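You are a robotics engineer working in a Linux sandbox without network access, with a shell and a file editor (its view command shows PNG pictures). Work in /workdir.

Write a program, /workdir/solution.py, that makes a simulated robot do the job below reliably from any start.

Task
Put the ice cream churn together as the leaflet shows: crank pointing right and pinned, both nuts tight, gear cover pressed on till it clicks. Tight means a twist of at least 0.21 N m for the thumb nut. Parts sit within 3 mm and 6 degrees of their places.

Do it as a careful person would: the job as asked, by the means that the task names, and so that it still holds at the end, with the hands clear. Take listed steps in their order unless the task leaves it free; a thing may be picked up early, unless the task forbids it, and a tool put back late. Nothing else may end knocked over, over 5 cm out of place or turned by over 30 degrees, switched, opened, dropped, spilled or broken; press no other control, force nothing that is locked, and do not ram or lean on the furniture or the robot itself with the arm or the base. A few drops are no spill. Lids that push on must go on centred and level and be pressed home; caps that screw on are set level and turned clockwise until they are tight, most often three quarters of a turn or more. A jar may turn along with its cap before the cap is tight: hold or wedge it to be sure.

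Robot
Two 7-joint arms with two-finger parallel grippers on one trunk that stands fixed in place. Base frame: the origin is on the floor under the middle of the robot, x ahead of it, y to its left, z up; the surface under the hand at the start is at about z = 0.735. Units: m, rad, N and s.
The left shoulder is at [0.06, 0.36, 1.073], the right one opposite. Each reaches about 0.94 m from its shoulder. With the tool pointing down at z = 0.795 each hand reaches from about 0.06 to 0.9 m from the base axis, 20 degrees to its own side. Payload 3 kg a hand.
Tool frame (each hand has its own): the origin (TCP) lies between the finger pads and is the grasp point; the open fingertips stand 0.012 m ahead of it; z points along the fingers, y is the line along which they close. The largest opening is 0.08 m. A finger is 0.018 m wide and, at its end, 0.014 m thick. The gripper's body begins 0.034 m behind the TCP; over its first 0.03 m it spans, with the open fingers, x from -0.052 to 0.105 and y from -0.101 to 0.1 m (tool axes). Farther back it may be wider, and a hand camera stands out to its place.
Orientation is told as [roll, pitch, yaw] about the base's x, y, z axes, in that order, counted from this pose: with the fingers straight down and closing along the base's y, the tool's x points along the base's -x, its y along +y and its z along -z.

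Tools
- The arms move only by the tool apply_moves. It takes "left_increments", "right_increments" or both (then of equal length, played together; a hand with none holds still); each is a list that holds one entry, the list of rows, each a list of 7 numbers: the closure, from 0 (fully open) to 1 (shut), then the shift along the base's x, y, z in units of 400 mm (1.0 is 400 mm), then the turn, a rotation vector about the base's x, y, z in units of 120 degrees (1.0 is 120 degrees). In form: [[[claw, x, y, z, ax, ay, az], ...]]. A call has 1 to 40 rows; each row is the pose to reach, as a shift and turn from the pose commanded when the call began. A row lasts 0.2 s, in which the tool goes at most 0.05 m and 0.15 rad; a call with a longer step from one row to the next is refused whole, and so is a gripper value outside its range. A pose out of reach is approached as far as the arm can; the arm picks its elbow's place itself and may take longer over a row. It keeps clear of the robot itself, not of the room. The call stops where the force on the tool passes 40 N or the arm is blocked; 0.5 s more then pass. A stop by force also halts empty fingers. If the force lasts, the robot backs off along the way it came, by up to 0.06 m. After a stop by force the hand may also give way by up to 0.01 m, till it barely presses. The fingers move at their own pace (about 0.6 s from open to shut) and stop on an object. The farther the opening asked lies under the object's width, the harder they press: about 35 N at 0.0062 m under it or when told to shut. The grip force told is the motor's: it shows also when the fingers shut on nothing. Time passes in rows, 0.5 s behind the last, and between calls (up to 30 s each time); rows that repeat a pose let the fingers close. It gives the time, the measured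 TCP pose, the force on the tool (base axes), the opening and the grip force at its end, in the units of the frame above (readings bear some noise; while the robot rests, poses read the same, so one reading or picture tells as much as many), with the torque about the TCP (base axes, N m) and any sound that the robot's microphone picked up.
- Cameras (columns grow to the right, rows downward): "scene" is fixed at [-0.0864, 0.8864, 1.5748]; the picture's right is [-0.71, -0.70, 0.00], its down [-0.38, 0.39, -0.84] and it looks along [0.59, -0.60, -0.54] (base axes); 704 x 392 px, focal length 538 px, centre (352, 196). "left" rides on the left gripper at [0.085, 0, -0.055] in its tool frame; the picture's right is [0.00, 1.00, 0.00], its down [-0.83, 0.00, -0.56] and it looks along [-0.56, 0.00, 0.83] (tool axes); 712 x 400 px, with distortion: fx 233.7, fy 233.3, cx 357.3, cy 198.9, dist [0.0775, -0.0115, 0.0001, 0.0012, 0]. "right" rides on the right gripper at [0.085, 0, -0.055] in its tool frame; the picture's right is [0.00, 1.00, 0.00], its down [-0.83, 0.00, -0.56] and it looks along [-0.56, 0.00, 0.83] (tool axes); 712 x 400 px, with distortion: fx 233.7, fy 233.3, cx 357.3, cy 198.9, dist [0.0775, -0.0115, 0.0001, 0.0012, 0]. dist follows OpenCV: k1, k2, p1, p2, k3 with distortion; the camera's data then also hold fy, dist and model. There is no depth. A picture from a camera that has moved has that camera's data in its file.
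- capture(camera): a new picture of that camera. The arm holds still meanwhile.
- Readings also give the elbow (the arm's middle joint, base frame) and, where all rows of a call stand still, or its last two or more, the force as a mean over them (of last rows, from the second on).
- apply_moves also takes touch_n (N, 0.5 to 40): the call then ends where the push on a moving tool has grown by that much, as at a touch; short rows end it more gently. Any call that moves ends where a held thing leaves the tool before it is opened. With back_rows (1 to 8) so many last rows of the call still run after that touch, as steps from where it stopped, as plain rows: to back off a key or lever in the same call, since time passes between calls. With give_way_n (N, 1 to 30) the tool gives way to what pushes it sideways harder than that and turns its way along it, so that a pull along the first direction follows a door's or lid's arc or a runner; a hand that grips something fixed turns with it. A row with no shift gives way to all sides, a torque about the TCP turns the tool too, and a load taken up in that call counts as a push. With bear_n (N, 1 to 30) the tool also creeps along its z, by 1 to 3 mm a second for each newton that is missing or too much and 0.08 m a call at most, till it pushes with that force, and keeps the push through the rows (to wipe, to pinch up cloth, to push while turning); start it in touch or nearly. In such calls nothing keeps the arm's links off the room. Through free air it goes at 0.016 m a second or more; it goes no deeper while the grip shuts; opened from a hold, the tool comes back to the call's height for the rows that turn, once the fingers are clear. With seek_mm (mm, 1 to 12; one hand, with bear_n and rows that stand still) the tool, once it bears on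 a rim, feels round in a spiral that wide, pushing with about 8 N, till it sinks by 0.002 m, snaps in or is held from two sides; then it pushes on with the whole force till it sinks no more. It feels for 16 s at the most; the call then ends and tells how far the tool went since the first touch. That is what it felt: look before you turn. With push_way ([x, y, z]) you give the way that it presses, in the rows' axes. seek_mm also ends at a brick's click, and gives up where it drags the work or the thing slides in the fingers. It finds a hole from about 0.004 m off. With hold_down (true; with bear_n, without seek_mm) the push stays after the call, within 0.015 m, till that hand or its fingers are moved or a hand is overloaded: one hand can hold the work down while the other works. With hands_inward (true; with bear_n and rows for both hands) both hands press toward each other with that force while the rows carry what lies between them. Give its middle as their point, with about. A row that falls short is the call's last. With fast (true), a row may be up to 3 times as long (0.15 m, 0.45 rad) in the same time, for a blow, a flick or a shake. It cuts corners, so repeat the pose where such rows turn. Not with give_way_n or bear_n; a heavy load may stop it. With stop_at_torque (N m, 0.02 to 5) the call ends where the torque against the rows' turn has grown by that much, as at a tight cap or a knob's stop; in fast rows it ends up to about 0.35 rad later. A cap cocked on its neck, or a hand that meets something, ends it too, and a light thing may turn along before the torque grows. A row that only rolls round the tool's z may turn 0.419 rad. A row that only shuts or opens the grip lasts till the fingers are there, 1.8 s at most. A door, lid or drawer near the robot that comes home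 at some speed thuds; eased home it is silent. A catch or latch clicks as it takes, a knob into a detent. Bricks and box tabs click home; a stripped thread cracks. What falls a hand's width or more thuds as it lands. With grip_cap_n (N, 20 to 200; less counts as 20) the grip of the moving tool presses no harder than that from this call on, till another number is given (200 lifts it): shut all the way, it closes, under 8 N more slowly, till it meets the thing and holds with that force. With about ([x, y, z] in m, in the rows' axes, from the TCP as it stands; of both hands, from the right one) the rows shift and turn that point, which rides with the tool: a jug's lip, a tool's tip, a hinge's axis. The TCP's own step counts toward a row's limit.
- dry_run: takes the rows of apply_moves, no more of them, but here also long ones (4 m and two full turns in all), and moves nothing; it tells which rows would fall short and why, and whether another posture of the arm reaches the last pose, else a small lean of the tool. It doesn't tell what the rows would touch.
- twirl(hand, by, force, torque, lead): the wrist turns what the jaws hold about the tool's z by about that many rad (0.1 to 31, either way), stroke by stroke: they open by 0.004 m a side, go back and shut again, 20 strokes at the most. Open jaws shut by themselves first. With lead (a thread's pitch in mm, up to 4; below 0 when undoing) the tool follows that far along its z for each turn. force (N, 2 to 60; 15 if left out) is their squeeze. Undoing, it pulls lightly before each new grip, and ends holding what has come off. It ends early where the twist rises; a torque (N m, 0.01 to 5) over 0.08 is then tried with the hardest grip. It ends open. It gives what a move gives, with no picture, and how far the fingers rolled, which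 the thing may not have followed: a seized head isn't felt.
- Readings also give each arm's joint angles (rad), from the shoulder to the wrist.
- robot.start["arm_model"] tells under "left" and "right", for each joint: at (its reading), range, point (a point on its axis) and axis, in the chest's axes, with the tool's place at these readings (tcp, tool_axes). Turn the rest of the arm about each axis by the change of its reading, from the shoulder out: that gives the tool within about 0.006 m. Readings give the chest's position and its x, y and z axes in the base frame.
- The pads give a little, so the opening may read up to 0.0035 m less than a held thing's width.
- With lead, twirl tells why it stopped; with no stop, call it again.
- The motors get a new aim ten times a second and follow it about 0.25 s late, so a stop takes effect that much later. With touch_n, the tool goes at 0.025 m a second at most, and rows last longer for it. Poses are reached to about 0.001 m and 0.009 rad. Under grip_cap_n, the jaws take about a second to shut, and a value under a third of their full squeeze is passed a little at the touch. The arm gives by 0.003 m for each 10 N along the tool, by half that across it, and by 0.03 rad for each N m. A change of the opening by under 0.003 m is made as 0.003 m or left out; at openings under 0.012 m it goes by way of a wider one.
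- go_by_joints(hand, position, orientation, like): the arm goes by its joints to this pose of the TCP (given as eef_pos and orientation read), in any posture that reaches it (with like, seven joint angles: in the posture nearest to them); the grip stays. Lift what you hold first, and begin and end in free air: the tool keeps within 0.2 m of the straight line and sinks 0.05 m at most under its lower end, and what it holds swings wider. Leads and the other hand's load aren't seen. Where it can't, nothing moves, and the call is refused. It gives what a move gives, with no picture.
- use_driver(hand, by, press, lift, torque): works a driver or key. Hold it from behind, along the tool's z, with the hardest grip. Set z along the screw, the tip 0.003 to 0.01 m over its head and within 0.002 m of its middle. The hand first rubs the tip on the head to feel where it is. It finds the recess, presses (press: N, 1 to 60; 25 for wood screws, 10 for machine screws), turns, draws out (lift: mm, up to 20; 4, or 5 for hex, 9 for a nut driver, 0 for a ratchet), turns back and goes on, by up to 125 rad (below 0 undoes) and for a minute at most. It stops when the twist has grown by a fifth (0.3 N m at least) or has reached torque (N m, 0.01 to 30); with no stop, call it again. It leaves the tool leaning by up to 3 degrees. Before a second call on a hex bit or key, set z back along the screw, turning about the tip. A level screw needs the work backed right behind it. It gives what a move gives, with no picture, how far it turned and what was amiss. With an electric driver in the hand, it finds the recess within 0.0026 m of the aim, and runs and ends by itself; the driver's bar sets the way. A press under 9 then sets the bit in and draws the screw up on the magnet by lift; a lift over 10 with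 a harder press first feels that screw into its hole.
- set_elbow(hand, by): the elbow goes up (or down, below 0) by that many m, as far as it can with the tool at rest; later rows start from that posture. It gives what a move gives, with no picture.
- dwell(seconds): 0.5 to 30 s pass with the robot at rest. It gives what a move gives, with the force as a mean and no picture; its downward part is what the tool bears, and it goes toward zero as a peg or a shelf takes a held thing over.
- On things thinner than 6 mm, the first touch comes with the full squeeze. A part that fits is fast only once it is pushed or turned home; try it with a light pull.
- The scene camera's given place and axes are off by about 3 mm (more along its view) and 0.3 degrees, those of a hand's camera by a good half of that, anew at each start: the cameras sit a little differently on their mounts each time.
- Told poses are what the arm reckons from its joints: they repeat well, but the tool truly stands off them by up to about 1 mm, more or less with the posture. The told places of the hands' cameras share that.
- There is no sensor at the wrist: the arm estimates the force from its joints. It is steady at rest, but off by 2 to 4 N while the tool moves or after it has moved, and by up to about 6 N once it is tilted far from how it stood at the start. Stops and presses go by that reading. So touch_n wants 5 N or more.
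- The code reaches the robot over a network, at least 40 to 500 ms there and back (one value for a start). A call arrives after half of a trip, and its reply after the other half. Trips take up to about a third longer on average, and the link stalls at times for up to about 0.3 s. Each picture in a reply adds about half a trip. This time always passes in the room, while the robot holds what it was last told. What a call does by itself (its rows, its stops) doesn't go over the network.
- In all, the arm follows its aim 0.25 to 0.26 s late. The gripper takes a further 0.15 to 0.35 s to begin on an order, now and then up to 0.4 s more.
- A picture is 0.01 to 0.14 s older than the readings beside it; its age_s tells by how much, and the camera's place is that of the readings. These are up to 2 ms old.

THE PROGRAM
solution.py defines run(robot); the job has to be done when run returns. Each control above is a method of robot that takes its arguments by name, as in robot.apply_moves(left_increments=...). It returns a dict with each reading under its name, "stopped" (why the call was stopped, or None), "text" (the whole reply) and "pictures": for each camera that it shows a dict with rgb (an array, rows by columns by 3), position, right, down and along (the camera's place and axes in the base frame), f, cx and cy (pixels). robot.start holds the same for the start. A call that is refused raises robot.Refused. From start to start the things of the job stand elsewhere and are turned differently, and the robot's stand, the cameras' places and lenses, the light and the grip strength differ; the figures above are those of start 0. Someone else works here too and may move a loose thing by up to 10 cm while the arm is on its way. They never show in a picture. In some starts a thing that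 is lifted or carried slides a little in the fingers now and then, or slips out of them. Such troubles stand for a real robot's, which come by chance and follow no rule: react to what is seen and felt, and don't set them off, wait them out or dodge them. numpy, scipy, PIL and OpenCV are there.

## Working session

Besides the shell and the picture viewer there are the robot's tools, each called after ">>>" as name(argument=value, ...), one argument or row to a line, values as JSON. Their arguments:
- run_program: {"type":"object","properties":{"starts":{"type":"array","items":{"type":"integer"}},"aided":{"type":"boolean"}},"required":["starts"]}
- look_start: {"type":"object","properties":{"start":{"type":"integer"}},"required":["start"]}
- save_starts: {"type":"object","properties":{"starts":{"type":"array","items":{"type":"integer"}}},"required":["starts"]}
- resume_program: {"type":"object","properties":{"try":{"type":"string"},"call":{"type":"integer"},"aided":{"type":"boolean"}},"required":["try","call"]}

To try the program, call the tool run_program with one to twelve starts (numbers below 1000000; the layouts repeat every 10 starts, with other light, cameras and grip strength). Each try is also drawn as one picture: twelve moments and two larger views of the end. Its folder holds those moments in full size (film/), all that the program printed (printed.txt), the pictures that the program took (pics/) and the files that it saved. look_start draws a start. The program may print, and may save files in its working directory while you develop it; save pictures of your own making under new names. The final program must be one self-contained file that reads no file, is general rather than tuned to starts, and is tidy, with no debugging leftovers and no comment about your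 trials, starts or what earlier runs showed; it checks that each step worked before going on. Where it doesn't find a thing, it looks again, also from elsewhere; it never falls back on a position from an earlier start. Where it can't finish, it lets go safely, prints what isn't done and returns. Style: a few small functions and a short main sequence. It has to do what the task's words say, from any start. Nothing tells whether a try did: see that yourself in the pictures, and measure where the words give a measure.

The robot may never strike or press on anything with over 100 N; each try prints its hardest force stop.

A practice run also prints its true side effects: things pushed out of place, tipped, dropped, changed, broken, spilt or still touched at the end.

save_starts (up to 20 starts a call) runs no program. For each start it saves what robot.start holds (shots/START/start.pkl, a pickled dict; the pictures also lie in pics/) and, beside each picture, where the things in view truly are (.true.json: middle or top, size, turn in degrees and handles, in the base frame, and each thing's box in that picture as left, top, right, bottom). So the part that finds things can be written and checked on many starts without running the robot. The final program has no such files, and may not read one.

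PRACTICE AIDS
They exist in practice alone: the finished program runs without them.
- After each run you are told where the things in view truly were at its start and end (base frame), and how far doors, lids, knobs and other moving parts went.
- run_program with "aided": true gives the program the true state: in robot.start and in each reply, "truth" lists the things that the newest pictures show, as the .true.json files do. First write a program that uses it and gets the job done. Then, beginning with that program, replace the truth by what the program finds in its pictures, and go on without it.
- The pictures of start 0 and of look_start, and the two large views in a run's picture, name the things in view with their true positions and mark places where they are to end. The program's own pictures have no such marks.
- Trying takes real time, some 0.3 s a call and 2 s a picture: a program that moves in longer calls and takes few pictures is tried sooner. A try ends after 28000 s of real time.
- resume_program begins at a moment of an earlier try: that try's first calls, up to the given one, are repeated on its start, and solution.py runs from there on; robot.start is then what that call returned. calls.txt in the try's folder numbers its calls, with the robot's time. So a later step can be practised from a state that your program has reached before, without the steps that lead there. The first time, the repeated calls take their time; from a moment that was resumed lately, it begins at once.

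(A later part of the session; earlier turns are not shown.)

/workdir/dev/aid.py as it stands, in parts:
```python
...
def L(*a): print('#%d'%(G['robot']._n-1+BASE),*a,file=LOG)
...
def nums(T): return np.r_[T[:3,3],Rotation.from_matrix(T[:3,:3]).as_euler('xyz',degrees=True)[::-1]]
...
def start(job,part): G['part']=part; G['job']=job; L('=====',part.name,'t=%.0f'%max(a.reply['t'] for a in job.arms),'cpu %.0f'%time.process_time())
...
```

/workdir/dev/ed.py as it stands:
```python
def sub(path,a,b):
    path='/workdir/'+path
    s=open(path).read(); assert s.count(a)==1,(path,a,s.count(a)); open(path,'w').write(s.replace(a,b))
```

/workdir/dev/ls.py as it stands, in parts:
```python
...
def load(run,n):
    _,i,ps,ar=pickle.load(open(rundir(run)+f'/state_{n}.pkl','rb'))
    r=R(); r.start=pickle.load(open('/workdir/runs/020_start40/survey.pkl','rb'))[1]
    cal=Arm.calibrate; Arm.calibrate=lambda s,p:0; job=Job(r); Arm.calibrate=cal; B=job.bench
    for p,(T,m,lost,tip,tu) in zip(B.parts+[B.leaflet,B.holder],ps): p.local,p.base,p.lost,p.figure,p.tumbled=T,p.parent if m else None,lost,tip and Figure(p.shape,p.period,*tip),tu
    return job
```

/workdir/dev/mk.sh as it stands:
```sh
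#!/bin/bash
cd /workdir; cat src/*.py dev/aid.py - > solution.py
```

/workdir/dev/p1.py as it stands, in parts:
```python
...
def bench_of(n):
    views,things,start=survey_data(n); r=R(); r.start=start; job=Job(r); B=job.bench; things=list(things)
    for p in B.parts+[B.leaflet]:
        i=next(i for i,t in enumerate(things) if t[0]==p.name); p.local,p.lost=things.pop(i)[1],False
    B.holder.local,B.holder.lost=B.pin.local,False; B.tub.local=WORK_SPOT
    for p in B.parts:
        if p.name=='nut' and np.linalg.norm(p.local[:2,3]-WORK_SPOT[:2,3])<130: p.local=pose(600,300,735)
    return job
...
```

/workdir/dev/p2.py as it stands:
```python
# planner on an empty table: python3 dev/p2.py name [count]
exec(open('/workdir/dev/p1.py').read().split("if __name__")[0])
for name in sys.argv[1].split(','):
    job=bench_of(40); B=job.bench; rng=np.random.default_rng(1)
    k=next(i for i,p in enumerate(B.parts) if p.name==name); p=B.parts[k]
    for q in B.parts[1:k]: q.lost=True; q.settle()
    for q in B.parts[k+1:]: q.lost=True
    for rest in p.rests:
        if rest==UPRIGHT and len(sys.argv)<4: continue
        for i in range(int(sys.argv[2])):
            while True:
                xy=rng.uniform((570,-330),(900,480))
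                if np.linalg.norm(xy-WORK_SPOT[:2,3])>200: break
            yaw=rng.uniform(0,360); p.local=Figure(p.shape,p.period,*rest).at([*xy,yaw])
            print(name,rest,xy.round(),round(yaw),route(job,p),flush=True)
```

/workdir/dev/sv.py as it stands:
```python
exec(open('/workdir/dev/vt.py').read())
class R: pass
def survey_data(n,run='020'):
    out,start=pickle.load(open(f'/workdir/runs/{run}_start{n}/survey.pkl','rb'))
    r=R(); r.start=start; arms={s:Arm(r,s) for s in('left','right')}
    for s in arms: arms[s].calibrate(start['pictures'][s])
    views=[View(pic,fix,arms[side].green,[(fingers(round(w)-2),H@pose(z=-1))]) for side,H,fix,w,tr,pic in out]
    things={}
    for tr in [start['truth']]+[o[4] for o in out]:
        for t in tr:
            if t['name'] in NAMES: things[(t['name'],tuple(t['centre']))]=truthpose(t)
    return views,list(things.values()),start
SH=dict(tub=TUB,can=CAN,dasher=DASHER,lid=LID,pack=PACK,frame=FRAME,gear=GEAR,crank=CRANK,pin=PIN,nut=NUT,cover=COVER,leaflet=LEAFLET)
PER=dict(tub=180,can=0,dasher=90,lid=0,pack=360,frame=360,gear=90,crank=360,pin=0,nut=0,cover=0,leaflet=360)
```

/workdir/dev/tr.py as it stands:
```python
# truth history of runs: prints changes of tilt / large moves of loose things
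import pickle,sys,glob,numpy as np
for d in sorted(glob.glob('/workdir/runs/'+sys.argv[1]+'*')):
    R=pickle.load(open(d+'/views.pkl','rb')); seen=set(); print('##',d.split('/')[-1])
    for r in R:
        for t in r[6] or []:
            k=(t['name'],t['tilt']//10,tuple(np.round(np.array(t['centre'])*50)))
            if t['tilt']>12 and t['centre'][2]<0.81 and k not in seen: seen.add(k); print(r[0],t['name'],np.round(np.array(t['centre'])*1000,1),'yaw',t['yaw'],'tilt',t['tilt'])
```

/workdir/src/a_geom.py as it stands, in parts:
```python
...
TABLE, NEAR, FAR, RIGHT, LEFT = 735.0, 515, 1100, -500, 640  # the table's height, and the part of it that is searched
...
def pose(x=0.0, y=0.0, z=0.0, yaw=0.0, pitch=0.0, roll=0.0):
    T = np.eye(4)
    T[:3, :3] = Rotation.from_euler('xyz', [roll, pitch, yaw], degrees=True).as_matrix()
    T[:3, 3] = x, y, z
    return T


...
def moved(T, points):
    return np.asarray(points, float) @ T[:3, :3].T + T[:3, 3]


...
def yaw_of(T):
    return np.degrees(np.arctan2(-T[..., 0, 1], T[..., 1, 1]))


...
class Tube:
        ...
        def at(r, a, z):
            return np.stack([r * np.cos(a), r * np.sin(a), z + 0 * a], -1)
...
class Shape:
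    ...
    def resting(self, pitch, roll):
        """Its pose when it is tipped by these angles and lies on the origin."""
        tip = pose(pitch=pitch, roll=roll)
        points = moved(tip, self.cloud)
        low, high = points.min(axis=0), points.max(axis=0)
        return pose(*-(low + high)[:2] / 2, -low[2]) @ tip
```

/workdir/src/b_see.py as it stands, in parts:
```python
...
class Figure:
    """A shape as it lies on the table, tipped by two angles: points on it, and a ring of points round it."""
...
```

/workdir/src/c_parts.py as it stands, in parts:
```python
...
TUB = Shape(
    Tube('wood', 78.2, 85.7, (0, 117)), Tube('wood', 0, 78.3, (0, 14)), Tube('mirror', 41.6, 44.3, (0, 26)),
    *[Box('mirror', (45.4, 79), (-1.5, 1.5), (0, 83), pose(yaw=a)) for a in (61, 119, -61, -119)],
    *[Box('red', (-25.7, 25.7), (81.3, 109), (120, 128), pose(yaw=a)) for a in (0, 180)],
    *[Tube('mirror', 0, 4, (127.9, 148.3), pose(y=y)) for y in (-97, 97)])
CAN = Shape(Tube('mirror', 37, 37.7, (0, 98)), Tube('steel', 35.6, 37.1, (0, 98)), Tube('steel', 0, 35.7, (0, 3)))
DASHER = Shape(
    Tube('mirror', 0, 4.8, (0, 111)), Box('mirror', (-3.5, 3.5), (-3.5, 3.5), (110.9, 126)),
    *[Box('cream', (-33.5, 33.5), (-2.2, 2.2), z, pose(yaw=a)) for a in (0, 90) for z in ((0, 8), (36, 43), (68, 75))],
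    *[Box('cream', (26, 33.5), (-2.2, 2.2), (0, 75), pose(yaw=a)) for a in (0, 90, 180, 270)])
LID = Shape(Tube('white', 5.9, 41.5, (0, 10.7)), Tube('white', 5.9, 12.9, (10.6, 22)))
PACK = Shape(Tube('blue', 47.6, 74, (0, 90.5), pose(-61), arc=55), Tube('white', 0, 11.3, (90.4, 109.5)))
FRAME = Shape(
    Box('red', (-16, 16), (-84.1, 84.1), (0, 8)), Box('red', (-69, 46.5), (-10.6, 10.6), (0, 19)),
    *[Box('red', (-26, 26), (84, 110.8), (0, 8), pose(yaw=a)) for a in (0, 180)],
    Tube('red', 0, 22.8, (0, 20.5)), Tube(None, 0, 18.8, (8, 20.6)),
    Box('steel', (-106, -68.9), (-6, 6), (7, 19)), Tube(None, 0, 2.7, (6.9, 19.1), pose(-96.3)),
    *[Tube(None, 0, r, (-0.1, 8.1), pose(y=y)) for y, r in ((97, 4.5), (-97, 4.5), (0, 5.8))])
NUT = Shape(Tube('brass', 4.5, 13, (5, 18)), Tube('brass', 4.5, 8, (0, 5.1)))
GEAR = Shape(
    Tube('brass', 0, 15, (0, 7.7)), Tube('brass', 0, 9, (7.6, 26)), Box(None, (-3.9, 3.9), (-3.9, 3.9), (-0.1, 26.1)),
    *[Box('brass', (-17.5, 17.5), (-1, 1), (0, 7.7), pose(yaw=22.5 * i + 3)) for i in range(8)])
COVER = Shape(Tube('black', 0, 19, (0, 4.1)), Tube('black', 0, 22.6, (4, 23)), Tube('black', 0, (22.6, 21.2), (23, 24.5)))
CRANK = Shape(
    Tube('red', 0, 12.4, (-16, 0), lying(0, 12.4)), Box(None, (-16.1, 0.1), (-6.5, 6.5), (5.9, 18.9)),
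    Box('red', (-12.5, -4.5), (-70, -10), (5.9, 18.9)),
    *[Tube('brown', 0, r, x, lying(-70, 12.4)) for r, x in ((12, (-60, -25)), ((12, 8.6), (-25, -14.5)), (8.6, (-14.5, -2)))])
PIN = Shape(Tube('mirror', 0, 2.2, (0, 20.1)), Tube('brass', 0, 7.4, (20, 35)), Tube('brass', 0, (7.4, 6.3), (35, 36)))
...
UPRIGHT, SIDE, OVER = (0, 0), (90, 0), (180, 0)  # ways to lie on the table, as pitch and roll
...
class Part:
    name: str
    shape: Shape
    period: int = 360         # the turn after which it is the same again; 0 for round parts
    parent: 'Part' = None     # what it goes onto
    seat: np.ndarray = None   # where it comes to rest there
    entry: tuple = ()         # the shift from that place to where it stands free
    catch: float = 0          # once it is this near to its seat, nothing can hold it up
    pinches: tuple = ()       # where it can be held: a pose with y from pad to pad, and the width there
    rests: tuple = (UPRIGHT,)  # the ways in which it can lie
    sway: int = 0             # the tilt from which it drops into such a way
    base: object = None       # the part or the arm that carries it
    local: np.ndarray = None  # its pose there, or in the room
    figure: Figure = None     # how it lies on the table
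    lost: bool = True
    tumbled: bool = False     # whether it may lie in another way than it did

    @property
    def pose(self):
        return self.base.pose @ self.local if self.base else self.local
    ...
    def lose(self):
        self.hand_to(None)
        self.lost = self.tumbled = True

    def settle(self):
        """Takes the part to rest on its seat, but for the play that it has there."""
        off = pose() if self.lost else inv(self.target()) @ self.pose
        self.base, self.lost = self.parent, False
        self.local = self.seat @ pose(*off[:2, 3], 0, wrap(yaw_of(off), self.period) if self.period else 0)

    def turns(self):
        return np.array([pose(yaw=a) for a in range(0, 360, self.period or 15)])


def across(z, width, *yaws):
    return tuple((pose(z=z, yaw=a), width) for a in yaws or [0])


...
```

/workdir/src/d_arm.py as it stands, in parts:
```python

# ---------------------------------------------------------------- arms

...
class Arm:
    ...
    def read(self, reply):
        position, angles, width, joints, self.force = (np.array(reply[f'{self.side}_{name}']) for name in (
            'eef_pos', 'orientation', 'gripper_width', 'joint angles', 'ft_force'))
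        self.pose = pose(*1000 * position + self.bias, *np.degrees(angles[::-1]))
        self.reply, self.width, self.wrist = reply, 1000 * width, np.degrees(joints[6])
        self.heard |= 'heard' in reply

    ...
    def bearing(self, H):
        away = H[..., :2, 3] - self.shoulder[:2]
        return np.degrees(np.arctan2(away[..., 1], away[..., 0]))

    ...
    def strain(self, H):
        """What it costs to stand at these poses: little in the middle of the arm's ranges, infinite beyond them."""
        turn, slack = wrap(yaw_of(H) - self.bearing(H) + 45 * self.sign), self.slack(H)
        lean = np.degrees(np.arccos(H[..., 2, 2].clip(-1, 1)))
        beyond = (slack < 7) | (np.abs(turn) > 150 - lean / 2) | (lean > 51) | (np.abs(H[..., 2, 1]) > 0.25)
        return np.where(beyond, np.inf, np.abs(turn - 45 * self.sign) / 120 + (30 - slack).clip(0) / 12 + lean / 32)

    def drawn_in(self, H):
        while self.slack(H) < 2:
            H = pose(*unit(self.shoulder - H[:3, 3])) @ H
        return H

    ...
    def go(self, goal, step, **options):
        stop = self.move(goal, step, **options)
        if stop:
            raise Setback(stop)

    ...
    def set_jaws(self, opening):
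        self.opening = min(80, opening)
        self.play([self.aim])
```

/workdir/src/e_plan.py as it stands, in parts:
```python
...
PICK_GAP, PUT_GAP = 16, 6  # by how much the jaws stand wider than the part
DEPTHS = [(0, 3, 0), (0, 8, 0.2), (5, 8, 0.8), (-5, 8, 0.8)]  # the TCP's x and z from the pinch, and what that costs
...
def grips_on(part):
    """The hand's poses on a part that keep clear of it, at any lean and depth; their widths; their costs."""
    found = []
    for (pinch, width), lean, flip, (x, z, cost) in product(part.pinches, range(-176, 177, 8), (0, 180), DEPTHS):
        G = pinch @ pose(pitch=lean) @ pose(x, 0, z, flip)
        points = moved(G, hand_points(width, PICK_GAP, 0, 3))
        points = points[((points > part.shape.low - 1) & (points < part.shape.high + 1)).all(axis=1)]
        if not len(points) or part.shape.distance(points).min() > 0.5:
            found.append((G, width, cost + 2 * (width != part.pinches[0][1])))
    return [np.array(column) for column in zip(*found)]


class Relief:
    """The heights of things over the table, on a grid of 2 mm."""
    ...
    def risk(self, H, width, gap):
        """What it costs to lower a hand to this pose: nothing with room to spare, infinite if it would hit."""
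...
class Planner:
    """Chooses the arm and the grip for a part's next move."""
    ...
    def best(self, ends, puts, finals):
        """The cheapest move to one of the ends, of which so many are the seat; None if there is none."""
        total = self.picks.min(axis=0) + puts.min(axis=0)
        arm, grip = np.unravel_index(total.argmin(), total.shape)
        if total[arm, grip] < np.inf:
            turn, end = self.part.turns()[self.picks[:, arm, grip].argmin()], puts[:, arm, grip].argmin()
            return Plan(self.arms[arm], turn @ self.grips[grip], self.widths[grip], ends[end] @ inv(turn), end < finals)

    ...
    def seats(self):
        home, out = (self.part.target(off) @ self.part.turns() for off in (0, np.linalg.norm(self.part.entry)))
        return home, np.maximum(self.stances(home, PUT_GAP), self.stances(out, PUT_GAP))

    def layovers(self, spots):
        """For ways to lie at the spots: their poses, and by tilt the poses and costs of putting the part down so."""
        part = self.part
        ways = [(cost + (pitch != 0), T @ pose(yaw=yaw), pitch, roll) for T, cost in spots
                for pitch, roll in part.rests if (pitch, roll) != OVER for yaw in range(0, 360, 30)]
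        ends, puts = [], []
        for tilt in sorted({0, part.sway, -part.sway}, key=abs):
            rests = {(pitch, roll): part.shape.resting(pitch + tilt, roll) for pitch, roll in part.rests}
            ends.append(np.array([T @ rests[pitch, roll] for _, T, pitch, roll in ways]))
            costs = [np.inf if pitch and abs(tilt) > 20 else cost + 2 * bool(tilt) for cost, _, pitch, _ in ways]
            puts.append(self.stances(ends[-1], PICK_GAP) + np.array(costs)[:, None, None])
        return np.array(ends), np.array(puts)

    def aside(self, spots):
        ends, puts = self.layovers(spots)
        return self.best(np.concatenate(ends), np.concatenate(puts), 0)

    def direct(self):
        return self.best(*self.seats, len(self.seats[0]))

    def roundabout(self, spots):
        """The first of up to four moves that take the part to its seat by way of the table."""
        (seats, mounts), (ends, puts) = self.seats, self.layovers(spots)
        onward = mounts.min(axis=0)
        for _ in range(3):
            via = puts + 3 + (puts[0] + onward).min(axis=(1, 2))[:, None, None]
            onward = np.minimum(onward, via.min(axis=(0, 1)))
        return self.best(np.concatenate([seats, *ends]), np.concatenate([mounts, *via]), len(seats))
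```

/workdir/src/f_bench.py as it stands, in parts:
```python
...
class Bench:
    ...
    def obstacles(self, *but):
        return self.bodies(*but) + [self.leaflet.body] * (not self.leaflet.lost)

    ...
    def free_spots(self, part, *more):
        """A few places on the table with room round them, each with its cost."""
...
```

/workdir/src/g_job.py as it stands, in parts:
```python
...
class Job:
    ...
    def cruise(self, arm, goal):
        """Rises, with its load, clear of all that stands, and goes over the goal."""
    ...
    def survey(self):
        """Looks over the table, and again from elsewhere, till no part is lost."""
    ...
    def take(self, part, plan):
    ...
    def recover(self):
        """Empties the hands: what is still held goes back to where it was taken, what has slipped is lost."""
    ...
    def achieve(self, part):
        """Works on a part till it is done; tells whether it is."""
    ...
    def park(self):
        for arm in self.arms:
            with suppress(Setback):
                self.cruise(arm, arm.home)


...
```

```bash
cd /workdir; for r in runs/025_start{0,1,3,5}; do echo "## $r"; grep -n -B3 -A2 "left the" $r/log.txt | cut -c1-170 | grep -v "meas\|^--"; done; python3 dev/tr.py 025
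```

```text
## runs/025_start0
## runs/025_start1
19-#61   took w8.6
20:#62     l (849.7 431.7 1019.5 -26.9 -8.2 -0.2) F (0.8 -0.6 0.9) w0.0 the held thing left the tool {'heard': 'thud'}
22-#74 find dasher (781.1 370.6 760.2 -10.5 45.0 90.0)
23-#74 take pack left (734.1 438.9 841.0 10.4 0.0 0.0) cost 0.0
137-#364 take pack left (750.3 525.9 841.0 15.1 0.0 0.0) cost 0.0
140:#374     l (750.5 525.9 866.4 15.1 0.2 0.0) F (1.1 0.1 -1.0) w0.0 the held thing left the tool 
## runs/025_start3
5-#20   took w27.3
6-#20 PUT DOWN nut (600.0 275.0 735.0 75.0 0.0 0.0)
7:#22     l (606.8 265.4 917.4 -42.7 -8.4 0.4) F (0.8 -0.8 3.4) w0.0 the held thing left the tool {'heard': 'thud'}
9-#33 find nut (632.4 231.3 735.0 93.1 0.0 0.0)
10-#36   OFFSET (1.2 1.4 1.2)
56-#133 take pack left (762.6 447.1 841.0 -10.7 0.0 0.0) cost 3.5
59:#143     l (761.9 446.6 865.3 -10.9 0.3 -0.2) F (1.9 -1.7 0.7) w0.0 the held thing left the tool 
61-#154 find pack (760.3 443.7 735.0 -4.4 0.0 0.0)
62-#154 take pack left (760.3 443.7 841.0 -4.4 0.0 0.0) cost 3.4
259-#497   took w26.7
260:#498     l (573.1 190.9 849.9 -23.1 -0.1 -0.2) F (0.3 -0.9 1.5) w0.0 the held thing left the tool 
262-#509 find nut (583.7 185.0 748.0 0.0 90.0 20.1)
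263-#509 take pin right (625.5 -64.5 772.0 21.7 0.0 0.0) cost 0.2
329-#686   took w9.6
330-#686 PUT DOWN crank (775.0 -100.0 735.0 0.0 0.0 0.0)
331:#687     r (766.9 -127.5 885.3 89.2 0.1 0.2) F (1.7 1.1 0.0) w0.0 the held thing left the tool 
333-#699 find crank (781.8 -49.4 735.0 -6.0 0.0 0.0)
334-#699 find pin LOST
## runs/025_start5
33-#91 take lid left (729.4 303.7 759.0 -50.6 0.0 0.0) cost 0.4
36:#101     l (728.5 303.6 784.0 -50.7 0.0 0.4) F (1.0 -1.1 0.3) w0.0 the held thing left the tool 
38-#112 find lid (729.4 303.5 735.0 -6.6 0.0 0.0)
39-#112 take lid left (729.4 303.5 759.0 -51.6 0.0 0.0) cost 0.4
124-#277   took w17.2
125:#279     r (719.9 -28.9 929.6 30.1 -7.5 -0.2) F (-1.2 1.8 1.1) w0.0 the held thing left the tool {'heard': 'thud'}
127-#291 find gear (724.8 -55.9 735.1 107.1 0.0 0.0)
128-#291 take crank right (653.2 -127.7 751.0 105.4 0.0 0.0) cost 1.3
131-#300   took w9.6
132-#300 PUT DOWN crank (775.0 -175.0 735.0 0.0 0.0 0.0)
133:#301     r (651.0 -127.1 917.6 105.6 -0.1 0.2) F (-0.7 1.7 -0.8) w0.0 the held thing left the tool {'heard': 'thud'}
135-#313 find crank (736.5 -18.5 759.8 109.0 0.0 180.0)
136-#313 take pin right (626.9 -64.7 772.0 31.0 0.0 0.0) cost 0.1
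## 025_start0
## 025_start1
66 churn dasher [765. 308. 765.] yaw -10.0 tilt 90
116 churn dasher [810. 299. 760.] yaw 170.0 tilt 90
## 025_start2
## 025_start3
502 thumb nut [592. 183. 749.] yaw -111.0 tilt 90
616 crank pin [485.  15.  41.] yaw -82.0 tilt 95
620 crank pin [541.  28.   8.] yaw -81.0 tilt 90
## 025_start5
306 churn crank [712. -60. 747.] yaw -162.0 tilt 180
330 crank pin [ 640. -152.  743.] yaw -101.0 tilt 90
```

```bash
cd /workdir; cat > /tmp/a.py <<'EOF'
exec(open('/workdir/dev/p1.py').read().split("if __name__")[0])
job=bench_of(40); B=job.bench; rel=Relief([])
for p in [B.parts[i] for i in (1,2,4,7,9,10,11,12)]:
    G,W,C=grips_on(p)
    for rest in p.rests:
        T=pose(700,300,735)@p.shape.resting(*rest); out={}
        for t in p.turns():
            for g,w in zip(G,W):
                H=T@t@g
                if abs(H[2,1])<0.05 and H[2,2]>0.4 and rel.risk(H,w,16)<9:
                    out.setdefault(w,set()).add(round(np.degrees(np.arctan2(-H[2,0],H[2,2]))))
        print(p.name,rest,{float(w):(min(v),max(v)) for w,v in out.items()})
EOF
python3 /tmp/a.py
```

```text
can (0, 0) {76.0: (-64, 64)}
can (90, 0) {76.0: (-34, 66)}
can (180, 0) {}
dasher (0, 0) {9.0: (-64, 64), 10.0: (-64, 64)}
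dasher (45, 90) {10.0: (-34, 58)}
pack (0, 0) {22.5: (-64, 64)}
pack (90, 0) {22.5: (-26, 42)}
pack (-90, 0) {22.5: (-34, 66)}
nut (0, 0) {27.0: (-24, 48)}
nut (90, 0) {27.0: (-30, 50)}
nut (180, 0) {27.0: (-20, 20)}
gear (0, 0) {17.5: (-32, 56)}
gear (115, 0) {17.5: (-27, 43)}
gear (180, 0) {}
cover (0, 0) {45.0: (-24, 48)}
cover (90, 0) {45.0: (-34, 58)}
cover (180, 0) {45.0: (-28, 44)}
crank (0, 0) {9.0: (-24, 40), 24.0: (-24, 48)}
crank (90, 0) {24.0: (-46, 66)}
crank (180, 0) {9.0: (-28, 44), 24.0: (-28, 52)}
pin (90, 0) {14.0: (-26, 46)}
pin (180, 0) {14.0: (-20, 44)}
```

```bash
cd /workdir; cat > /tmp/a.py <<'EOF'
exec(open('/workdir/dev/p1.py').read().split("if __name__")[0])
job=bench_of(40); B=job.bench; k=2; p=B.parts[k]
for q in B.parts[1:k]: q.lost=True; q.settle()
for q in B.parts[k+1:]: q.lost=True
p.local=Figure(p.shape,p.period,45,90).at([739,440,52])
P=Planner(job.arms,p,Relief(B.obstacles(p)))
print(np.isfinite(P.picks).sum(), np.isfinite(P.seats[1]).sum())
ends,puts=P.layovers(B.free_spots(p)); print(ends.shape,puts.shape,np.isfinite(puts).sum())
a=np.isfinite(P.picks).any(axis=(0,1)); up=ends[0][:,2,2]>0.9
b=np.isfinite(puts[0][up]).any(axis=(0,1)); c=np.isfinite(puts[0][~up]).any(axis=(0,1))
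for nm,m in (('pick',a),('up',b),('side',c)): print(nm,sorted({(int(round(nums(g)[3])),int(round(nums(g)[4]))) for g in P.grips[m]}))
EOF
python3 /tmp/a.py
```

```text
46 604
(1, 96, 4, 4) (1, 96, 2, 422) 6742
pick [(-135, -88), (-135, -84), (-135, -80), (-135, -76), (-135, -72), (-135, -64), (45, -88), (45, -84), (45, -80), (45, -76), (45, -72), (45, -64)]
up [(-135, -48), (-135, -40), (-135, -32), (-135, -24), (-135, -16), (-135, -8), (-135, 0), (-135, 8), (-135, 16), (-135, 24), (-135, 32), (-135, 40), (-135, 48), (0, -48), (0, -40), (0, -32), (0, -24), (0, -16), (0, -8), (0, 0), (0, 8), (0, 16), (0, 24), (0, 32), (0, 40), (0, 48), (45, -48), (45, -40), (45, -32), (45, -24), (45, -16), (45, -8), (45, 0), (45, 8), (45, 16), (45, 24), (45, 32), (45, 40), (45, 48), (180, -48), (180, -40), (180, -32), (180, -24), (180, -16), (180, -8), (180, 0), (180, 8), (180, 16), (180, 24), (180, 32), (180, 40), (180, 48)]
side []
```

```bash
cd /workdir; python3 - <<'EOF'
import pickle,numpy as np
s=pickle.load(open('shots/0/start.pkl','rb'))
m=s['arm_model']['left']
for k,v in m.items():
    if isinstance(v,list) and isinstance(v[0],dict):
        for j in v: print(j)
    else: print(k,v)
EOF
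cat runs/026_start4/printed.txt | head -50
```

```text
at [0.11484, -0.33249, 0.13474, 2.28952, 0.04625, 1.18194, 0.2227]
range [[-2.86234, 2.86234], [-1.72788, 1.72788], [-2.86234, 2.86234], [0.10472, 3.03687], [-2.86234, 2.86234], [-0.57596, 3.12414], [-3.64774, 2.07694]]
point [[0.06, 0.36, 0.0], [0.06, 0.36, 0.0], [-0.0424, 0.3718, 0.2987], [0.0331, 0.3519, 0.3254], [0.4091, 0.2621, 0.2561], [0.4091, 0.2621, 0.2561], [0.4949, 0.2426, 0.1491]]
axis [[0.0, 0.0, -1.0], [0.1146, 0.9934, 0.0], [0.3242, -0.0374, -0.9453], [0.2397, 0.9699, 0.0439], [-0.9022, 0.2059, 0.3789], [0.2229, 0.9748, 0.0011], [-0.0004, -0.001, 1.0]]
slides [False, False, False, False, False, False, False]
tcp [0.495, 0.2427, 0.0491]
tool_axes [[-1.0, 0.0021, -0.0004], [0.0021, 1.0, 0.001], [0.0004, 0.001, -1.0]]
{'at': [0.1583, -0.36216, 0.09268, 2.46615, 0.03892, 1.0355, 0.2255], 'range': [[-2.86234, 2.86234], [-1.72788, 1.72788], [-2.86234, 2.86234], [0.10472, 3.03687], [-2.86234, 2.86234], [-0.57596, 3.12414], [-3.64774, 2.07694]], 'point': [[0.06, 0.36, 0.0], [0.06, 0.36, 0.0], [-0.0506, 0.3776, 0.2955], [0.0241, 0.358, 0.3246], [0.3864, 0.2716, 0.2], [0.3864, 0.2716, 0.2], [0.4723, 0.2519, 0.0931]], 'axis': [[0.0, 0.0, -1.0], [0.1576, 0.9875, 0.0], [0.3499, -0.0558, -0.9351], [0.2424, 0.9696, 0.0328], [-0.8388, 0.1925, 0.5092], [0.2232, 0.9748, -0.0008], [-0.0009, 0.001, 1.0]], 'slides': [False, False, False, False, False, False, False], 'tcp': [0.4724, 0.2518, -0.0069], 'tool_axes': [[-1.0, -0.0005, -0.0009], [-0.0005, 1.0, -0.001], [0.0009, -0.001, -1.0]]}
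(600, 300, 760) 48 -180 {'stopped': None, 'every row is in reach': '', 'pictures': {}}
(600, 300, 760) 48  o o o o o o o o o o - -
(600, 300, 760) -48  o o o o o o o o o o - -
(620, 520, 760) 48  - o o o o o o o o o o -
(620, 520, 760) -48  - o o o o o o o o o o -
(780, 330, 760) 48  o o o o - - - - - o - -
(780, 330, 760) -48  - - - o o o o o o o - -
(720, 80, 900) 48 150 {'stopped': None, 'left hand would fall short': 'row 27 (row 27: joint 7 at its end (1 is at the shoulder); short by 0.0 m and 0.209 rad; another posture of the arm reaches the last pose)', 'pictures': {}}
(720, 80, 900) 48  o o o o - - - - o - - X
(720, 80, 900) -48  - - o o o o o o o - - -
(620, 0, 760) 48  o o o o - - - o o - - o
(620, 0, 760) -48  - o o o o o o o o - - -
```

```bash
cd /workdir; cat > /tmp/e.py <<'EOF'
exec(open('/workdir/dev/ed.py').read())
C='src/c_parts.py'
sub(C,"""    pinches: tuple = ()       # where it can be held: a pose with y from pad to pad, and the width there
    rests: tuple = (UPRIGHT,)  # the ways in which it can lie
    sway: int = 0             # the tilt from which it drops into such a way
""","""    pinches: tuple = ()       # where it can be held: a pose with y from pad to pad, the width there, and a cost
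    rests: tuple = (UPRIGHT,)  # the ways in which it can lie
    sway: tuple = ()          # one of these ways, and a tilt from which it drops into it
""")
a=open('/workdir/'+C).read(); i=a.index('def across('); j=a.index('# ---------------------------------------------------------------- arms')
open('/workdir/'+C,'w').write(a[:i]+'''def across(z, width, yaws=(0,), cost=0.0, x=0.0, y=0.0):
    return [(pose(x, y, z, yaw), width, cost) for yaw in yaws]


def churn():
    """The parts in the order of the leaflet."""
    any_way, all_round = (UPRIGHT, SIDE, OVER), range(0, 180, 15)
    tub = Part('tub', TUB, 180)
    can = Part('can', CAN, 0, tub, pose(z=14), (0, 0, 104), 8, across(85, 76) + across(50, 76, cost=2), (UPRIGHT, SIDE))
    dasher = Part('dasher', DASHER, 90, can, pose(z=4), (0, 0, 96), 20,
                  across(117, 9) + across(99, 10, (30, 45, 60), 2), (UPRIGHT, (-45, 90)))
    lid = Part('lid', LID, 0, can, pose(z=91), (0, 0, 41), 4.5, across(16, 26))
    packs = [Part('pack', PACK, 360, tub, pose(yaw=a) @ pose(61, 0, 14), (0, 0, 104), 9, across(101, 22.5, all_round),
                  (UPRIGHT, SIDE, (-90, 0))) for a in (0, 180)]
    frame = Part('frame', FRAME, 360, tub, pose(z=128), (0, 0, 21), 6,
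                 across(11, 21, x=-37) + across(11, 21, cost=2, x=-58) + across(13, 12, cost=8, x=-82))
    nuts = [Part('nut', NUT, 0, frame, pose(0, y, 15.5), (0, 0, 6), 3, across(12, 27) + across(8, 27, cost=2),
                 (*any_way, (45, 0)), (SIDE, 18)) for y in (97, -97)]
    gear = Part('gear', GEAR, 90, frame, pose(z=8), (0, 0, 13), 5,
                across(18.5, 17.5, all_round[:6]) + across(4, 35, cost=4), (UPRIGHT, (115, 0), OVER), (UPRIGHT, 43))
    cover = Part('cover', COVER, 0, frame, pose(z=16.5), (0, 0, 18), 7, across(15, 45) + across(10, 45, cost=2),
                 any_way, (SIDE, 12))
    crank = Part('crank', CRANK, 360, frame, pose(-70, 0, 0.6), (-39, 0, 0), 4,
                 across(12.4, 9, [90], 0, -8.5, -27) + across(12.4, 24, [0], 2, -50, -70), any_way)
    pin = Part('pin', PIN, 0, frame, pose(-96.3, 0, -0.5), (0, 0, 21), 10, across(28.5, 14), (SIDE, OVER), (SIDE, 24))
    return [tub, can, dasher, lid, *packs, frame, *nuts, gear, cover, crank, pin]


'''+a[j:])
D='src/d_arm.py'
sub(D,"(np.abs(H[..., 2, 1]) > 0.25)","(np.abs(H[..., 2, 1]) > 0.27)")
E='src/e_plan.py'
sub(E,"for (pinch, width), lean, flip, (x, z, cost) in product(part.pinches, range(-176, 177, 8), (0, 180), DEPTHS):","for (pinch, width, cost), lean, flip, (x, z, more) in product(part.pinches, range(-180, 180, 6), (0, 180), DEPTHS):")
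sub(E,"found.append((G, width, cost + 2 * (width != part.pinches[0][1])))","found.append((G, width, cost + more))")
a=open('/workdir/'+E).read(); i=a.index('    def layovers('); j=a.index('    def direct(')
open('/workdir/'+E,'w').write(a[:i]+'''    def layovers(self, spots):
        """Poses in which the part can be let go at the spots, the costs of that, and of taking it up as it then lies."""
        places = [(T @ pose(yaw=yaw), cost) for T, cost in spots for yaw in range(0, 360, 30)]
        places, costs = (np.array(column) for column in zip(*places))
        ends, puts, picks = [], [], {}
        for (pitch, roll), tilt in [(rest, 0) for rest in self.part.rests] + [self.part.sway] * bool(self.part.sway):
            ends.append(places @ self.part.shape.resting(pitch + tilt, roll))
            stances = self.stances(ends[-1], PICK_GAP)
            puts.append((stances + costs[:, None, None] + bool(pitch) + 2 * bool(tilt), picks.setdefault((pitch, roll), stances)))
        return np.concatenate(ends), *np.concatenate(puts, axis=1)

    def aside(self, spots):
        return self.best(*self.layovers(spots)[:2], 0)

'''+a[j:])
sub(E,"""        (seats, mounts), (ends, puts) = self.seats, self.layovers(spots)""","""        (seats, mounts), (ends, puts, picks) = self.seats, self.layovers(spots)""")
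sub(E,"""            via = puts + 3 + (puts[0] + onward).min(axis=(1, 2))[:, None, None]
            onward = np.minimum(onward, via.min(axis=(0, 1)))
        return self.best(np.concatenate([seats, *ends]), np.concatenate([mounts, *via]), len(seats))""","""            via = puts + 4 + (picks + onward).min(axis=(1, 2), keepdims=True)
            onward = np.minimum(onward, via.min(axis=0))
        return self.best(np.concatenate([seats, ends]), np.concatenate([mounts, via]), len(seats))""")
EOF
python3 /tmp/e.py; timeout 570 python3 dev/p2.py dasher,nut,gear,crank,pin 3
```

```text
Traceback (most recent call last):
  File "/tmp/e.py", line 10, in <module>
    a=open('/workdir/'+C).read(); i=a.index('def across('); j=a.index('# ---------------------------------------------------------------- arms')
                                                              ~~~~~~~^^^^^^^^^^^^^^^^^^^^^^^^^^^^^^^^^^^^^^^^^^^^^^^^^^^^^^^^^^^^^^^^^^^^^^^^^^^
ValueError: substring not found
Traceback (most recent call last):
  File "/workdir/dev/p2.py", line 15, in <module>
    print(name,rest,xy.round(),round(yaw),route(job,p),flush=True)
                                          ~~~~~^^^^^^^
  File "<string>", line 16, in route
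  File "/workdir/src/g_job.py", line 157, in next_move
    return planner.direct() or planner.roundabout(self.bench.free_spots(part))
                               ~~~~~~~~~~~~~~~~~~^^^^^^^^^^^^^^^^^^^^^^^^^^^^^
  File "/workdir/src/e_plan.py", line 114, in roundabout
    (seats, mounts), (ends, puts) = self.seats, self.layovers(spots)
                                                ~~~~~~~~~~~~~^^^^^^^
  File "/workdir/src/e_plan.py", line 98, in layovers
    for tilt in sorted({0, part.sway, -part.sway}, key=abs):
                                      ^^^^^^^^^^
TypeError: bad operand type for unary -: 'tuple'
```

```bash
cd /workdir; python3 - <<'EOF'
s=open('/tmp/e.py').read()
i=s.index('sub(C,"""    pinches'); j=s.index("a=open('/workdir/'+C)")
s=s[:i]+s[j:]
s=s.replace("j=a.index('# ---------------------------------------------------------------- arms')","j=len(a)").replace("crank, pin]\n\n\n'''","crank, pin]\n'''")
exec(s)
EOF
head -5 src/d_arm.py; timeout 570 python3 dev/p2.py dasher,nut,gear,crank,pin 3
```

```text
# ---------------------------------------------------------------- arms

CAMERA = pose(-85, 0, 55, 90, 0, 145.77)  # where it is meant to sit on the hand
dasher (-45, 90) [739. 440.] 52 ['l 0>0 t90 16s', 'l 42>-48 t0 11s', 'l 0>0 t0 2s']
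dasher (-45, 90) [883. -77.] 152 ['NONE 9s']
dasher (-45, 90) [ 751. -308.] 271 ['r 0>-0 t90 10s', 'r 42>-48 t0 10s', 'r -12>-12 t0 2s']
nut (90, 0) [739. 440.] 52 ['l 24>-21 t45 16s', 'l 15>-30 t0 3s']
nut (90, 0) [883. -77.] 152 ['NONE 13s']
nut (90, 0) [ 751. -308.] 271 ['r 24>-21 t45 15s', 'r 15>-30 t0 3s']
nut (180, 0) [ 720. -221.] 145 ['r -24>48 t108 15s', 'r 42>-48 t0 3s']
nut (180, 0) [ 637. -118.] 270 ['r -24>48 t108 15s', 'l 42>-48 t0 3s']
nut (180, 0) [894. 449.] 261 ['l -24>48 t108 13s', 'l -24>48 t108 16s', 'l -24>48 t108 16s', 'l -24>48 t108 16s', 'l 36>-9 t45 15s', 'LOOP']
nut (45, 0) [623. 456.] 186 ['l -21>24 t0 3s']
nut (45, 0) [ 873. -298.] 190 ['r -21>24 t0 3s']
nut (45, 0) [ 722. -279.] 231 ['r -3>42 t0 3s']
gear (115, 0) [739. 440.] 52 ['l -25>47 t43 16s', 'l 0>0 t0 2s']
gear (115, 0) [883. -77.] 152 ['NONE 12s']
gear (115, 0) [ 751. -308.] 271 ['r -25>47 t43 13s', 'r -6>-6 t0 2s']
gear (180, 0) [ 720. -221.] 145 ['r 42>-23 t115 13s', 'r 43>-29 t43 15s', 'r -6>-6 t0 2s']
gear (180, 0) [ 637. -118.] 270 ['r -24>41 t115 14s', 'l 43>-29 t43 15s', 'r -6>-6 t0 2s']
gear (180, 0) [894. 449.] 261 ['l -24>41 t115 12s', 'l 42>-23 t115 13s', 'l 42>-23 t115 14s', 'l 42>-23 t115 15s', 'l 42>-23 t115 15s', 'LOOP']
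crank (90, 0) [739. 440.] 52 ['l 0>0 t90 7s', 'l 42>-48 t0 0s']
crank (90, 0) [883. -77.] 152 ['NONE 5s']
crank (90, 0) [ 751. -308.] 271 ['r -42>48 t0 0s']
crank (180, 0) [ 720. -221.] 145 ['r 48>-42 t90 5s', 'r 42>-48 t0 0s']
crank (180, 0) [ 637. -118.] 270 ['r 0>0 t180 6s', 'l 48>-42 t90 6s', 'r 48>-42 t0 0s']
crank (180, 0) [894. 449.] 261 ['l -24>-24 t180 5s', 'l 48>-42 t90 5s', 'l 48>-42 t0 0s']
pin (90, 0) [739. 440.] 52 ['l 0>0 t90 5s', 'l 42>-48 t0 2s']
pin (90, 0) [883. -77.] 152 ['NONE 4s']
pin (90, 0) [ 751. -308.] 271 ['r 0>0 t90 4s', 'r 42>-48 t0 2s']
pin (180, 0) [ 720. -221.] 145 ['r 48>-18 t114 5s', 'r 42>-48 t0 2s']
pin (180, 0) [ 637. -118.] 270 ['r 48>-18 t114 5s', 'r 42>-48 t0 2s']
pin (180, 0) [894. 449.] 261 ['l 48>-18 t114 4s', 'l 0>0 t90 5s', 'l 42>-48 t0 2s']
```

```bash
cd /workdir; cat > dev/drop.py <<'EOF'
def drop(job,part,lean,height,rng):
    B=job.bench
    for _ in range(3):
        try:
            G['part']=part; G['job']=job; job.survey()
            plan=Planner(job.arms,part,Relief(B.obstacles(part))).aside(B.free_spots(part))
            job.take(part,plan); arm=plan.arm
            H=pose(*(part.pose@plan.grip)[:2,3],TABLE+250,yaw_of(arm.aim))
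            job.cruise(arm,H); arm.go(H,25)
            spot=B.free_spots(part)[0][0]
            yaw=arm.bearing(spot)+rng.uniform(-60,60)
            H=arm.drawn_in(pose(*spot[:2,3],TABLE+250,yaw,lean)); arm.go(H,30)
            low=moved(part.pose,part.shape.cloud)[:,2].min()
            arm.go(pose(z=TABLE+height-low)@H,15)
            arm.set_jaws(80); part.lose(); L('DROPPED',part.name)
            return
        except Setback as e:
            L('drop failed',e); job.recover()
def drops(robot,spec,seed=0):
    job=Job(robot); B=job.bench; rng=np.random.default_rng(seed)
    job.achieve(B.tub)
    for i,lean,height in spec: drop(job,B.parts[i],lean,height,rng)
    for part in B.parts[1:]:
        if not job.achieve(part): print('Not done',part.name); break
    job.park()
EOF
(cat dev/drop.py; cat <<'EOF'
def run(robot): drops(robot,[(2,45,40),(7,45,80),(8,45,110),(9,45,100),(10,45,100),(11,45,100),(12,0,80)])
EOF
) | bash dev/mk.sh
```

```text
(no output)
```

>>> run_program(
  starts=[4],
  aided=true,
)

```text
start 4: the program ran to its end; ended at 1122 s after 455 calls; force stops 0; side effects: churn dasher on the floor; churn nut1 on the floor; churn nut0 was dropped, not set down; churn nut1 was dropped, not set down; churn dasher was dropped, not set down; picture: runs/028_start4/film.png
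truly, at the start (base frame, m): churn tub middle [0.759, 0.11, 0.809], turned -93.0 degrees; cream can middle [0.874, 0.291, 0.784], turned -111.0 degrees; churn dasher middle [0.864, 0.406, 0.799], turned -97.0 degrees; can lid middle [0.723, 0.325, 0.746], turned -97.0 degrees; freezer pack middle [0.745, 0.451, 0.79], turned -94.0 degrees; freezer pack middle [0.641, 0.463, 0.79], turned -65.0 degrees; gear frame middle [0.86, -0.161, 0.745], turned -103.0 degrees; drive gear middle [0.706, -0.281, 0.748], turned -108.0 degrees; churn crank middle [0.621, -0.136, 0.747], turned -88.0 degrees; crank pin middle [0.625, -0.065, 0.753], turned -90.0 degrees; thumb nut middle [0.603, 0.309, 0.744], turned -89.0 degrees; thumb nut middle [0.602, 0.237, 0.744], turned -81.0 degrees; gear cover middle [0.62, -0.256, 0.747], turned -70.0 degrees
truly, at the end (base frame, m): churn tub middle [0.724, 0.086, 0.809], turned -89.0 degrees; cream can middle [0.874, 0.291, 0.784], turned -111.0 degrees; churn dasher middle [0.714, 0.518, 0.025], turned -9.0 degrees; can lid middle [0.723, 0.325, 0.746], turned -97.0 degrees; freezer pack middle [0.745, 0.451, 0.79], turned -94.0 degrees; freezer pack middle [0.641, 0.463, 0.79], turned -65.0 degrees; gear frame middle [0.86, -0.161, 0.745], turned -103.0 degrees; drive gear middle [0.706, -0.281, 0.748], turned -108.0 degrees; churn crank middle [0.621, -0.136, 0.747], turned -88.0 degrees; crank pin middle [0.625, -0.065, 0.753], turned -90.0 degrees; thumb nut middle [0.558, 0.346, 0.744], turned -171.0 degrees; thumb nut middle [0.383, 0.262, 0.014], turned -81.0 degrees; gear cover middle [0.62, -0.256, 0.747], turned -70.0 degrees
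can: left hand out of reach, approached as far as the arm can
can: left hand out of reach, approached as far as the arm can
can: left hand out of reach, approached as far as the arm can
can: left hand out of reach, approached as far as the arm can
can: left hand out of reach, approached as far as the arm can
can: left hand out of reach, approached as far as the arm can
can: left hand out of reach, approached as far as the arm can
can: left hand out of reach, approached as far as the arm can
can: left hand out of reach, approached as far as the arm can
can: left hand out of reach, approached as far as the arm can
can: left hand out of reach, approached as far as the arm can
can: left hand out of reach, approached as far as the arm can
Not done can
```

```bash
cd /workdir; cut -c1-190 runs/028_start4/log.txt | head -120
```

```text
#0 ===== tub t=0 cpu 0
#13   meas tub q0.70 d (1.0 -0.1 0.0 -0.0) true-est (-1.0 -0.5 -0.2) yaw 0 tilt 0/0
#16   meas tub q0.65 d (0.0 -0.1 0.0 -0.1) true-est (-1.0 -0.4 -0.2) yaw 0 tilt 0/0
#31 find tub wide (724.0 85.7 809.2) tilt 0 
#31 take dasher left (862.9 412.5 839.4 -66.5 -48.0 0.0) -> (597.0 -369.8 839.4 -60.0 -48.0 0.0) cpu 38
#34   meas dasher q0.73 d (-0.7 -0.9 0.0 -0.3) true-est (-0.4 -0.3 1.0) yaw -0 tilt 0/0
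#38   meas dasher q0.71 d (0.1 -0.2 0.0 0.1) true-est (-0.5 -0.1 1.0) yaw -0 tilt 0/0
#42   took w9.2
#48     l (501.5 -77.9 809.5 -28.3 44.9 0.1) F (0.0 0.7 -2.4) w79.6  {'heard': 'thud'}
#48 DROPPED dasher
#58 find dasher wide LOST
#72 find dasher wide LOST
#72 take nut left (602.0 234.8 750.0 -12.0 0.0 0.0) -> (600.0 225.0 750.0 -30.0 0.0 0.0) cpu 56
#75   meas nut q0.79 d (-1.4 -3.0 0.0 -0.0) true-est (-0.4 -1.1 -0.0) yaw 0 tilt 0/0
#78   meas nut q0.67 d (0.2 0.1 0.0 -0.0) true-est (-0.3 -0.9 -0.0) yaw 0 tilt 0/0
#82   took w27.2
#88     l (599.8 225.7 830.8 -41.7 44.8 -0.2) F (0.3 1.1 0.4) w80.0  {'heard': 'thud'}
#88 DROPPED nut
#89     l (599.8 225.4 914.5 -41.8 44.7 -0.2) F (0.1 1.3 -1.5) w80.0  {'heard': 'thud'}
#98 find dasher wide LOST
#98 find nut wide LOST
#112 find dasher wide LOST
#112 find nut wide LOST
#112 take nut left (602.1 310.6 750.0 14.8 0.0 0.0) -> (600.0 250.0 750.0 0.0 0.0 0.0) cpu 77
#115   meas nut q0.80 d (0.2 0.9 0.0 0.0) true-est (0.6 -0.7 -0.0) yaw 0 tilt 0/0
#118   meas nut q0.71 d (0.3 -0.0 0.0 0.0) true-est (0.9 -0.5 -0.0) yaw 0 tilt 0/0
#122   took w26.8
#128     l (599.5 250.0 861.5 -66.5 44.8 0.0) F (1.3 0.8 -0.1) w79.6  {'heard': 'thud'}
#128 DROPPED nut
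#138 find dasher wide LOST
#138 find nut wide (557.8 347.9 744.0) tilt 0 
#138 find nut wide LOST
#150 find nut near (557.4 346.7 744.0) tilt 0 true-est (0.6 -0.7 -0.0) yaw 0 tilt 0/0
#154     l (776.8 116.8 1019.0 36.7 0.2 0.2) F (-1.6 0.6 -0.3) w79.6  {'left hand out of reach, approached as far as the arm can': 'row 13 (row 13: joint 1 at its end (1 is at the shoulder);
#154 drop failed left hand out of reach, approached as far as the arm can
#154 RECOVER left hand out of reach, approached as far as the arm can
#163 find dasher wide LOST
#163 find nut wide LOST
#167     l (776.2 118.1 1019.9 36.4 0.1 0.2) F (1.5 0.6 0.1) w79.6  {'left hand out of reach, approached as far as the arm can': 'row 13 (row 13: joint 1 at its end (1 is at the shoulder); s
#167 drop failed left hand out of reach, approached as far as the arm can
#167 RECOVER left hand out of reach, approached as far as the arm can
#176 find dasher wide LOST
#176 find nut wide LOST
#180     l (777.3 115.4 1019.7 36.8 0.0 0.1) F (0.3 -0.6 -1.3) w79.6  {'left hand out of reach, approached as far as the arm can': 'row 13 (row 13: joint 1 at its end (1 is at the shoulder);
#180 drop failed left hand out of reach, approached as far as the arm can
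#180 RECOVER left hand out of reach, approached as far as the arm can
#189 find dasher wide LOST
#189 find nut wide LOST
#193     l (777.0 114.9 1018.7 37.3 0.0 0.0) F (1.1 0.2 0.5) w79.6  {'left hand out of reach, approached as far as the arm can': 'row 13 (row 13: joint 1 at its end (1 is at the shoulder); s
#193 drop failed left hand out of reach, approached as far as the arm can
#193 RECOVER left hand out of reach, approached as far as the arm can
#202 find dasher wide LOST
#202 find nut wide LOST
#206     l (776.0 115.0 1018.9 37.2 -0.1 0.0) F (0.1 0.9 -0.4) w79.6  {'left hand out of reach, approached as far as the arm can': 'row 13 (row 13: joint 1 at its end (1 is at the shoulder);
#206 drop failed left hand out of reach, approached as far as the arm can
#206 RECOVER left hand out of reach, approached as far as the arm can
#215 find dasher wide LOST
#215 find nut wide LOST
#219     l (777.1 114.7 1020.2 37.3 0.1 0.2) F (0.9 1.1 -1.5) w79.6  {'left hand out of reach, approached as far as the arm can': 'row 13 (row 13: joint 1 at its end (1 is at the shoulder); 
#219 drop failed left hand out of reach, approached as far as the arm can
#219 RECOVER left hand out of reach, approached as far as the arm can
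#221   OFFSET (0.5 -2.8 -1.0)
#228 find dasher wide LOST
#228 find nut wide LOST
#232     l (777.2 116.8 1020.2 36.9 -0.2 0.0) F (1.7 0.8 1.0) w79.6  {'left hand out of reach, approached as far as the arm can': 'row 13 (row 13: joint 1 at its end (1 is at the shoulder); 
#232 drop failed left hand out of reach, approached as far as the arm can
#232 RECOVER left hand out of reach, approached as far as the arm can
#241 find dasher wide LOST
#241 find nut wide LOST
#245     l (777.4 114.2 1019.2 37.6 0.0 0.1) F (-0.2 2.3 -0.4) w79.6  {'left hand out of reach, approached as far as the arm can': 'row 13 (row 13: joint 1 at its end (1 is at the shoulder);
#245 drop failed left hand out of reach, approached as far as the arm can
#245 RECOVER left hand out of reach, approached as far as the arm can
#254 find dasher wide LOST
#254 find nut wide LOST
#258     l (777.1 114.7 1019.1 37.2 0.3 0.1) F (-0.5 0.6 -0.1) w79.6  {'left hand out of reach, approached as far as the arm can': 'row 13 (row 13: joint 1 at its end (1 is at the shoulder);
#258 drop failed left hand out of reach, approached as far as the arm can
#258 RECOVER left hand out of reach, approached as far as the arm can
#267 find dasher wide LOST
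#267 find nut wide LOST
#271     l (777.0 115.6 1019.7 37.3 -0.5 0.0) F (-0.2 1.1 -1.5) w79.6  {'left hand out of reach, approached as far as the arm can': 'row 13 (row 13: joint 1 at its end (1 is at the shoulder)
#271 drop failed left hand out of reach, approached as far as the arm can
#271 RECOVER left hand out of reach, approached as far as the arm can
#280 find dasher wide LOST
#280 find nut wide LOST
#284     l (776.1 114.5 1019.6 37.3 -0.1 0.1) F (0.3 1.5 0.4) w79.6  {'left hand out of reach, approached as far as the arm can': 'row 13 (row 13: joint 1 at its end (1 is at the shoulder); 
#284 drop failed left hand out of reach, approached as far as the arm can
#284 RECOVER left hand out of reach, approached as far as the arm can
#293 find dasher wide LOST
#293 find nut wide LOST
#297     l (777.3 115.2 1019.5 37.5 0.0 -0.2) F (-0.1 -0.6 -1.6) w79.6  {'left hand out of reach, approached as far as the arm can': 'row 13 (row 13: joint 1 at its end (1 is at the shoulder
#297 drop failed left hand out of reach, approached as far as the arm can
#297 RECOVER left hand out of reach, approached as far as the arm can
#297 ===== can t=745 cpu 137
#306 find dasher wide LOST
#306 find nut wide LOST
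#309   OFFSET (1.1 -2.3 -0.9)
#310     l (776.7 111.8 1019.9 38.0 0.1 -0.3) F (-0.4 1.6 -2.3) w79.6  {'left hand out of reach, approached as far as the arm can': 'row 13 (row 13: joint 1 at its end (1 is at the shoulder)
#310 RECOVER left hand out of reach, approached as far as the arm can
#319 find dasher wide LOST
#319 find nut wide LOST
#323     l (777.2 117.4 1019.7 36.5 0.0 0.1) F (-1.6 2.6 0.7) w79.6  {'left hand out of reach, approached as far as the arm can': 'row 13 (row 13: joint 1 at its end (1 is at the shoulder); 
#323 RECOVER left hand out of reach, approached as far as the arm can
#332 find dasher wide LOST
#332 find nut wide LOST
#336     l (777.8 115.5 1019.5 37.2 -0.3 0.0) F (-0.6 0.6 -2.2) w79.6  {'left hand out of reach, approached as far as the arm can': 'row 13 (row 13: joint 1 at its end (1 is at the shoulder)
#336 RECOVER left hand out of reach, approached as far as the arm can
#345 find dasher wide LOST
#345 find nut wide LOST
#349     l (776.6 114.4 1018.8 37.2 -0.2 0.1) F (-1.6 -0.7 -1.7) w79.6  {'left hand out of reach, approached as far as the arm can': 'row 13 (row 13: joint 1 at its end (1 is at the shoulder
#349 RECOVER left hand out of reach, approached as far as the arm can
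#353   OFFSET (-1.2 3.3 0.4)
#358 find dasher wide LOST
#358 find nut wide LOST
#362     l (777.3 116.7 1019.5 36.8 0.2 0.3) F (-0.6 1.7 -0.7) w79.6  {'left hand out of reach, approached as far as the arm can': 'row 13 (row 13: joint 1 at its end (1 is at the shoulder);
#362 RECOVER left hand out of reach, approached as far as the arm can
#371 find dasher wide LOST
#371 find nut wide LOST
#375     l (777.4 118.1 1020.1 36.7 -0.1 -0.1) F (-1.2 -0.8 -0.9) w79.6  {'left hand out of reach, approached as far as the arm can': 'row 13 (row 13: joint 1 at its end (1 is at the shoulde
#375 RECOVER left hand out of reach, approached as far as the arm can
#377   OFFSET (0.0 -2.6 -1.8)
```

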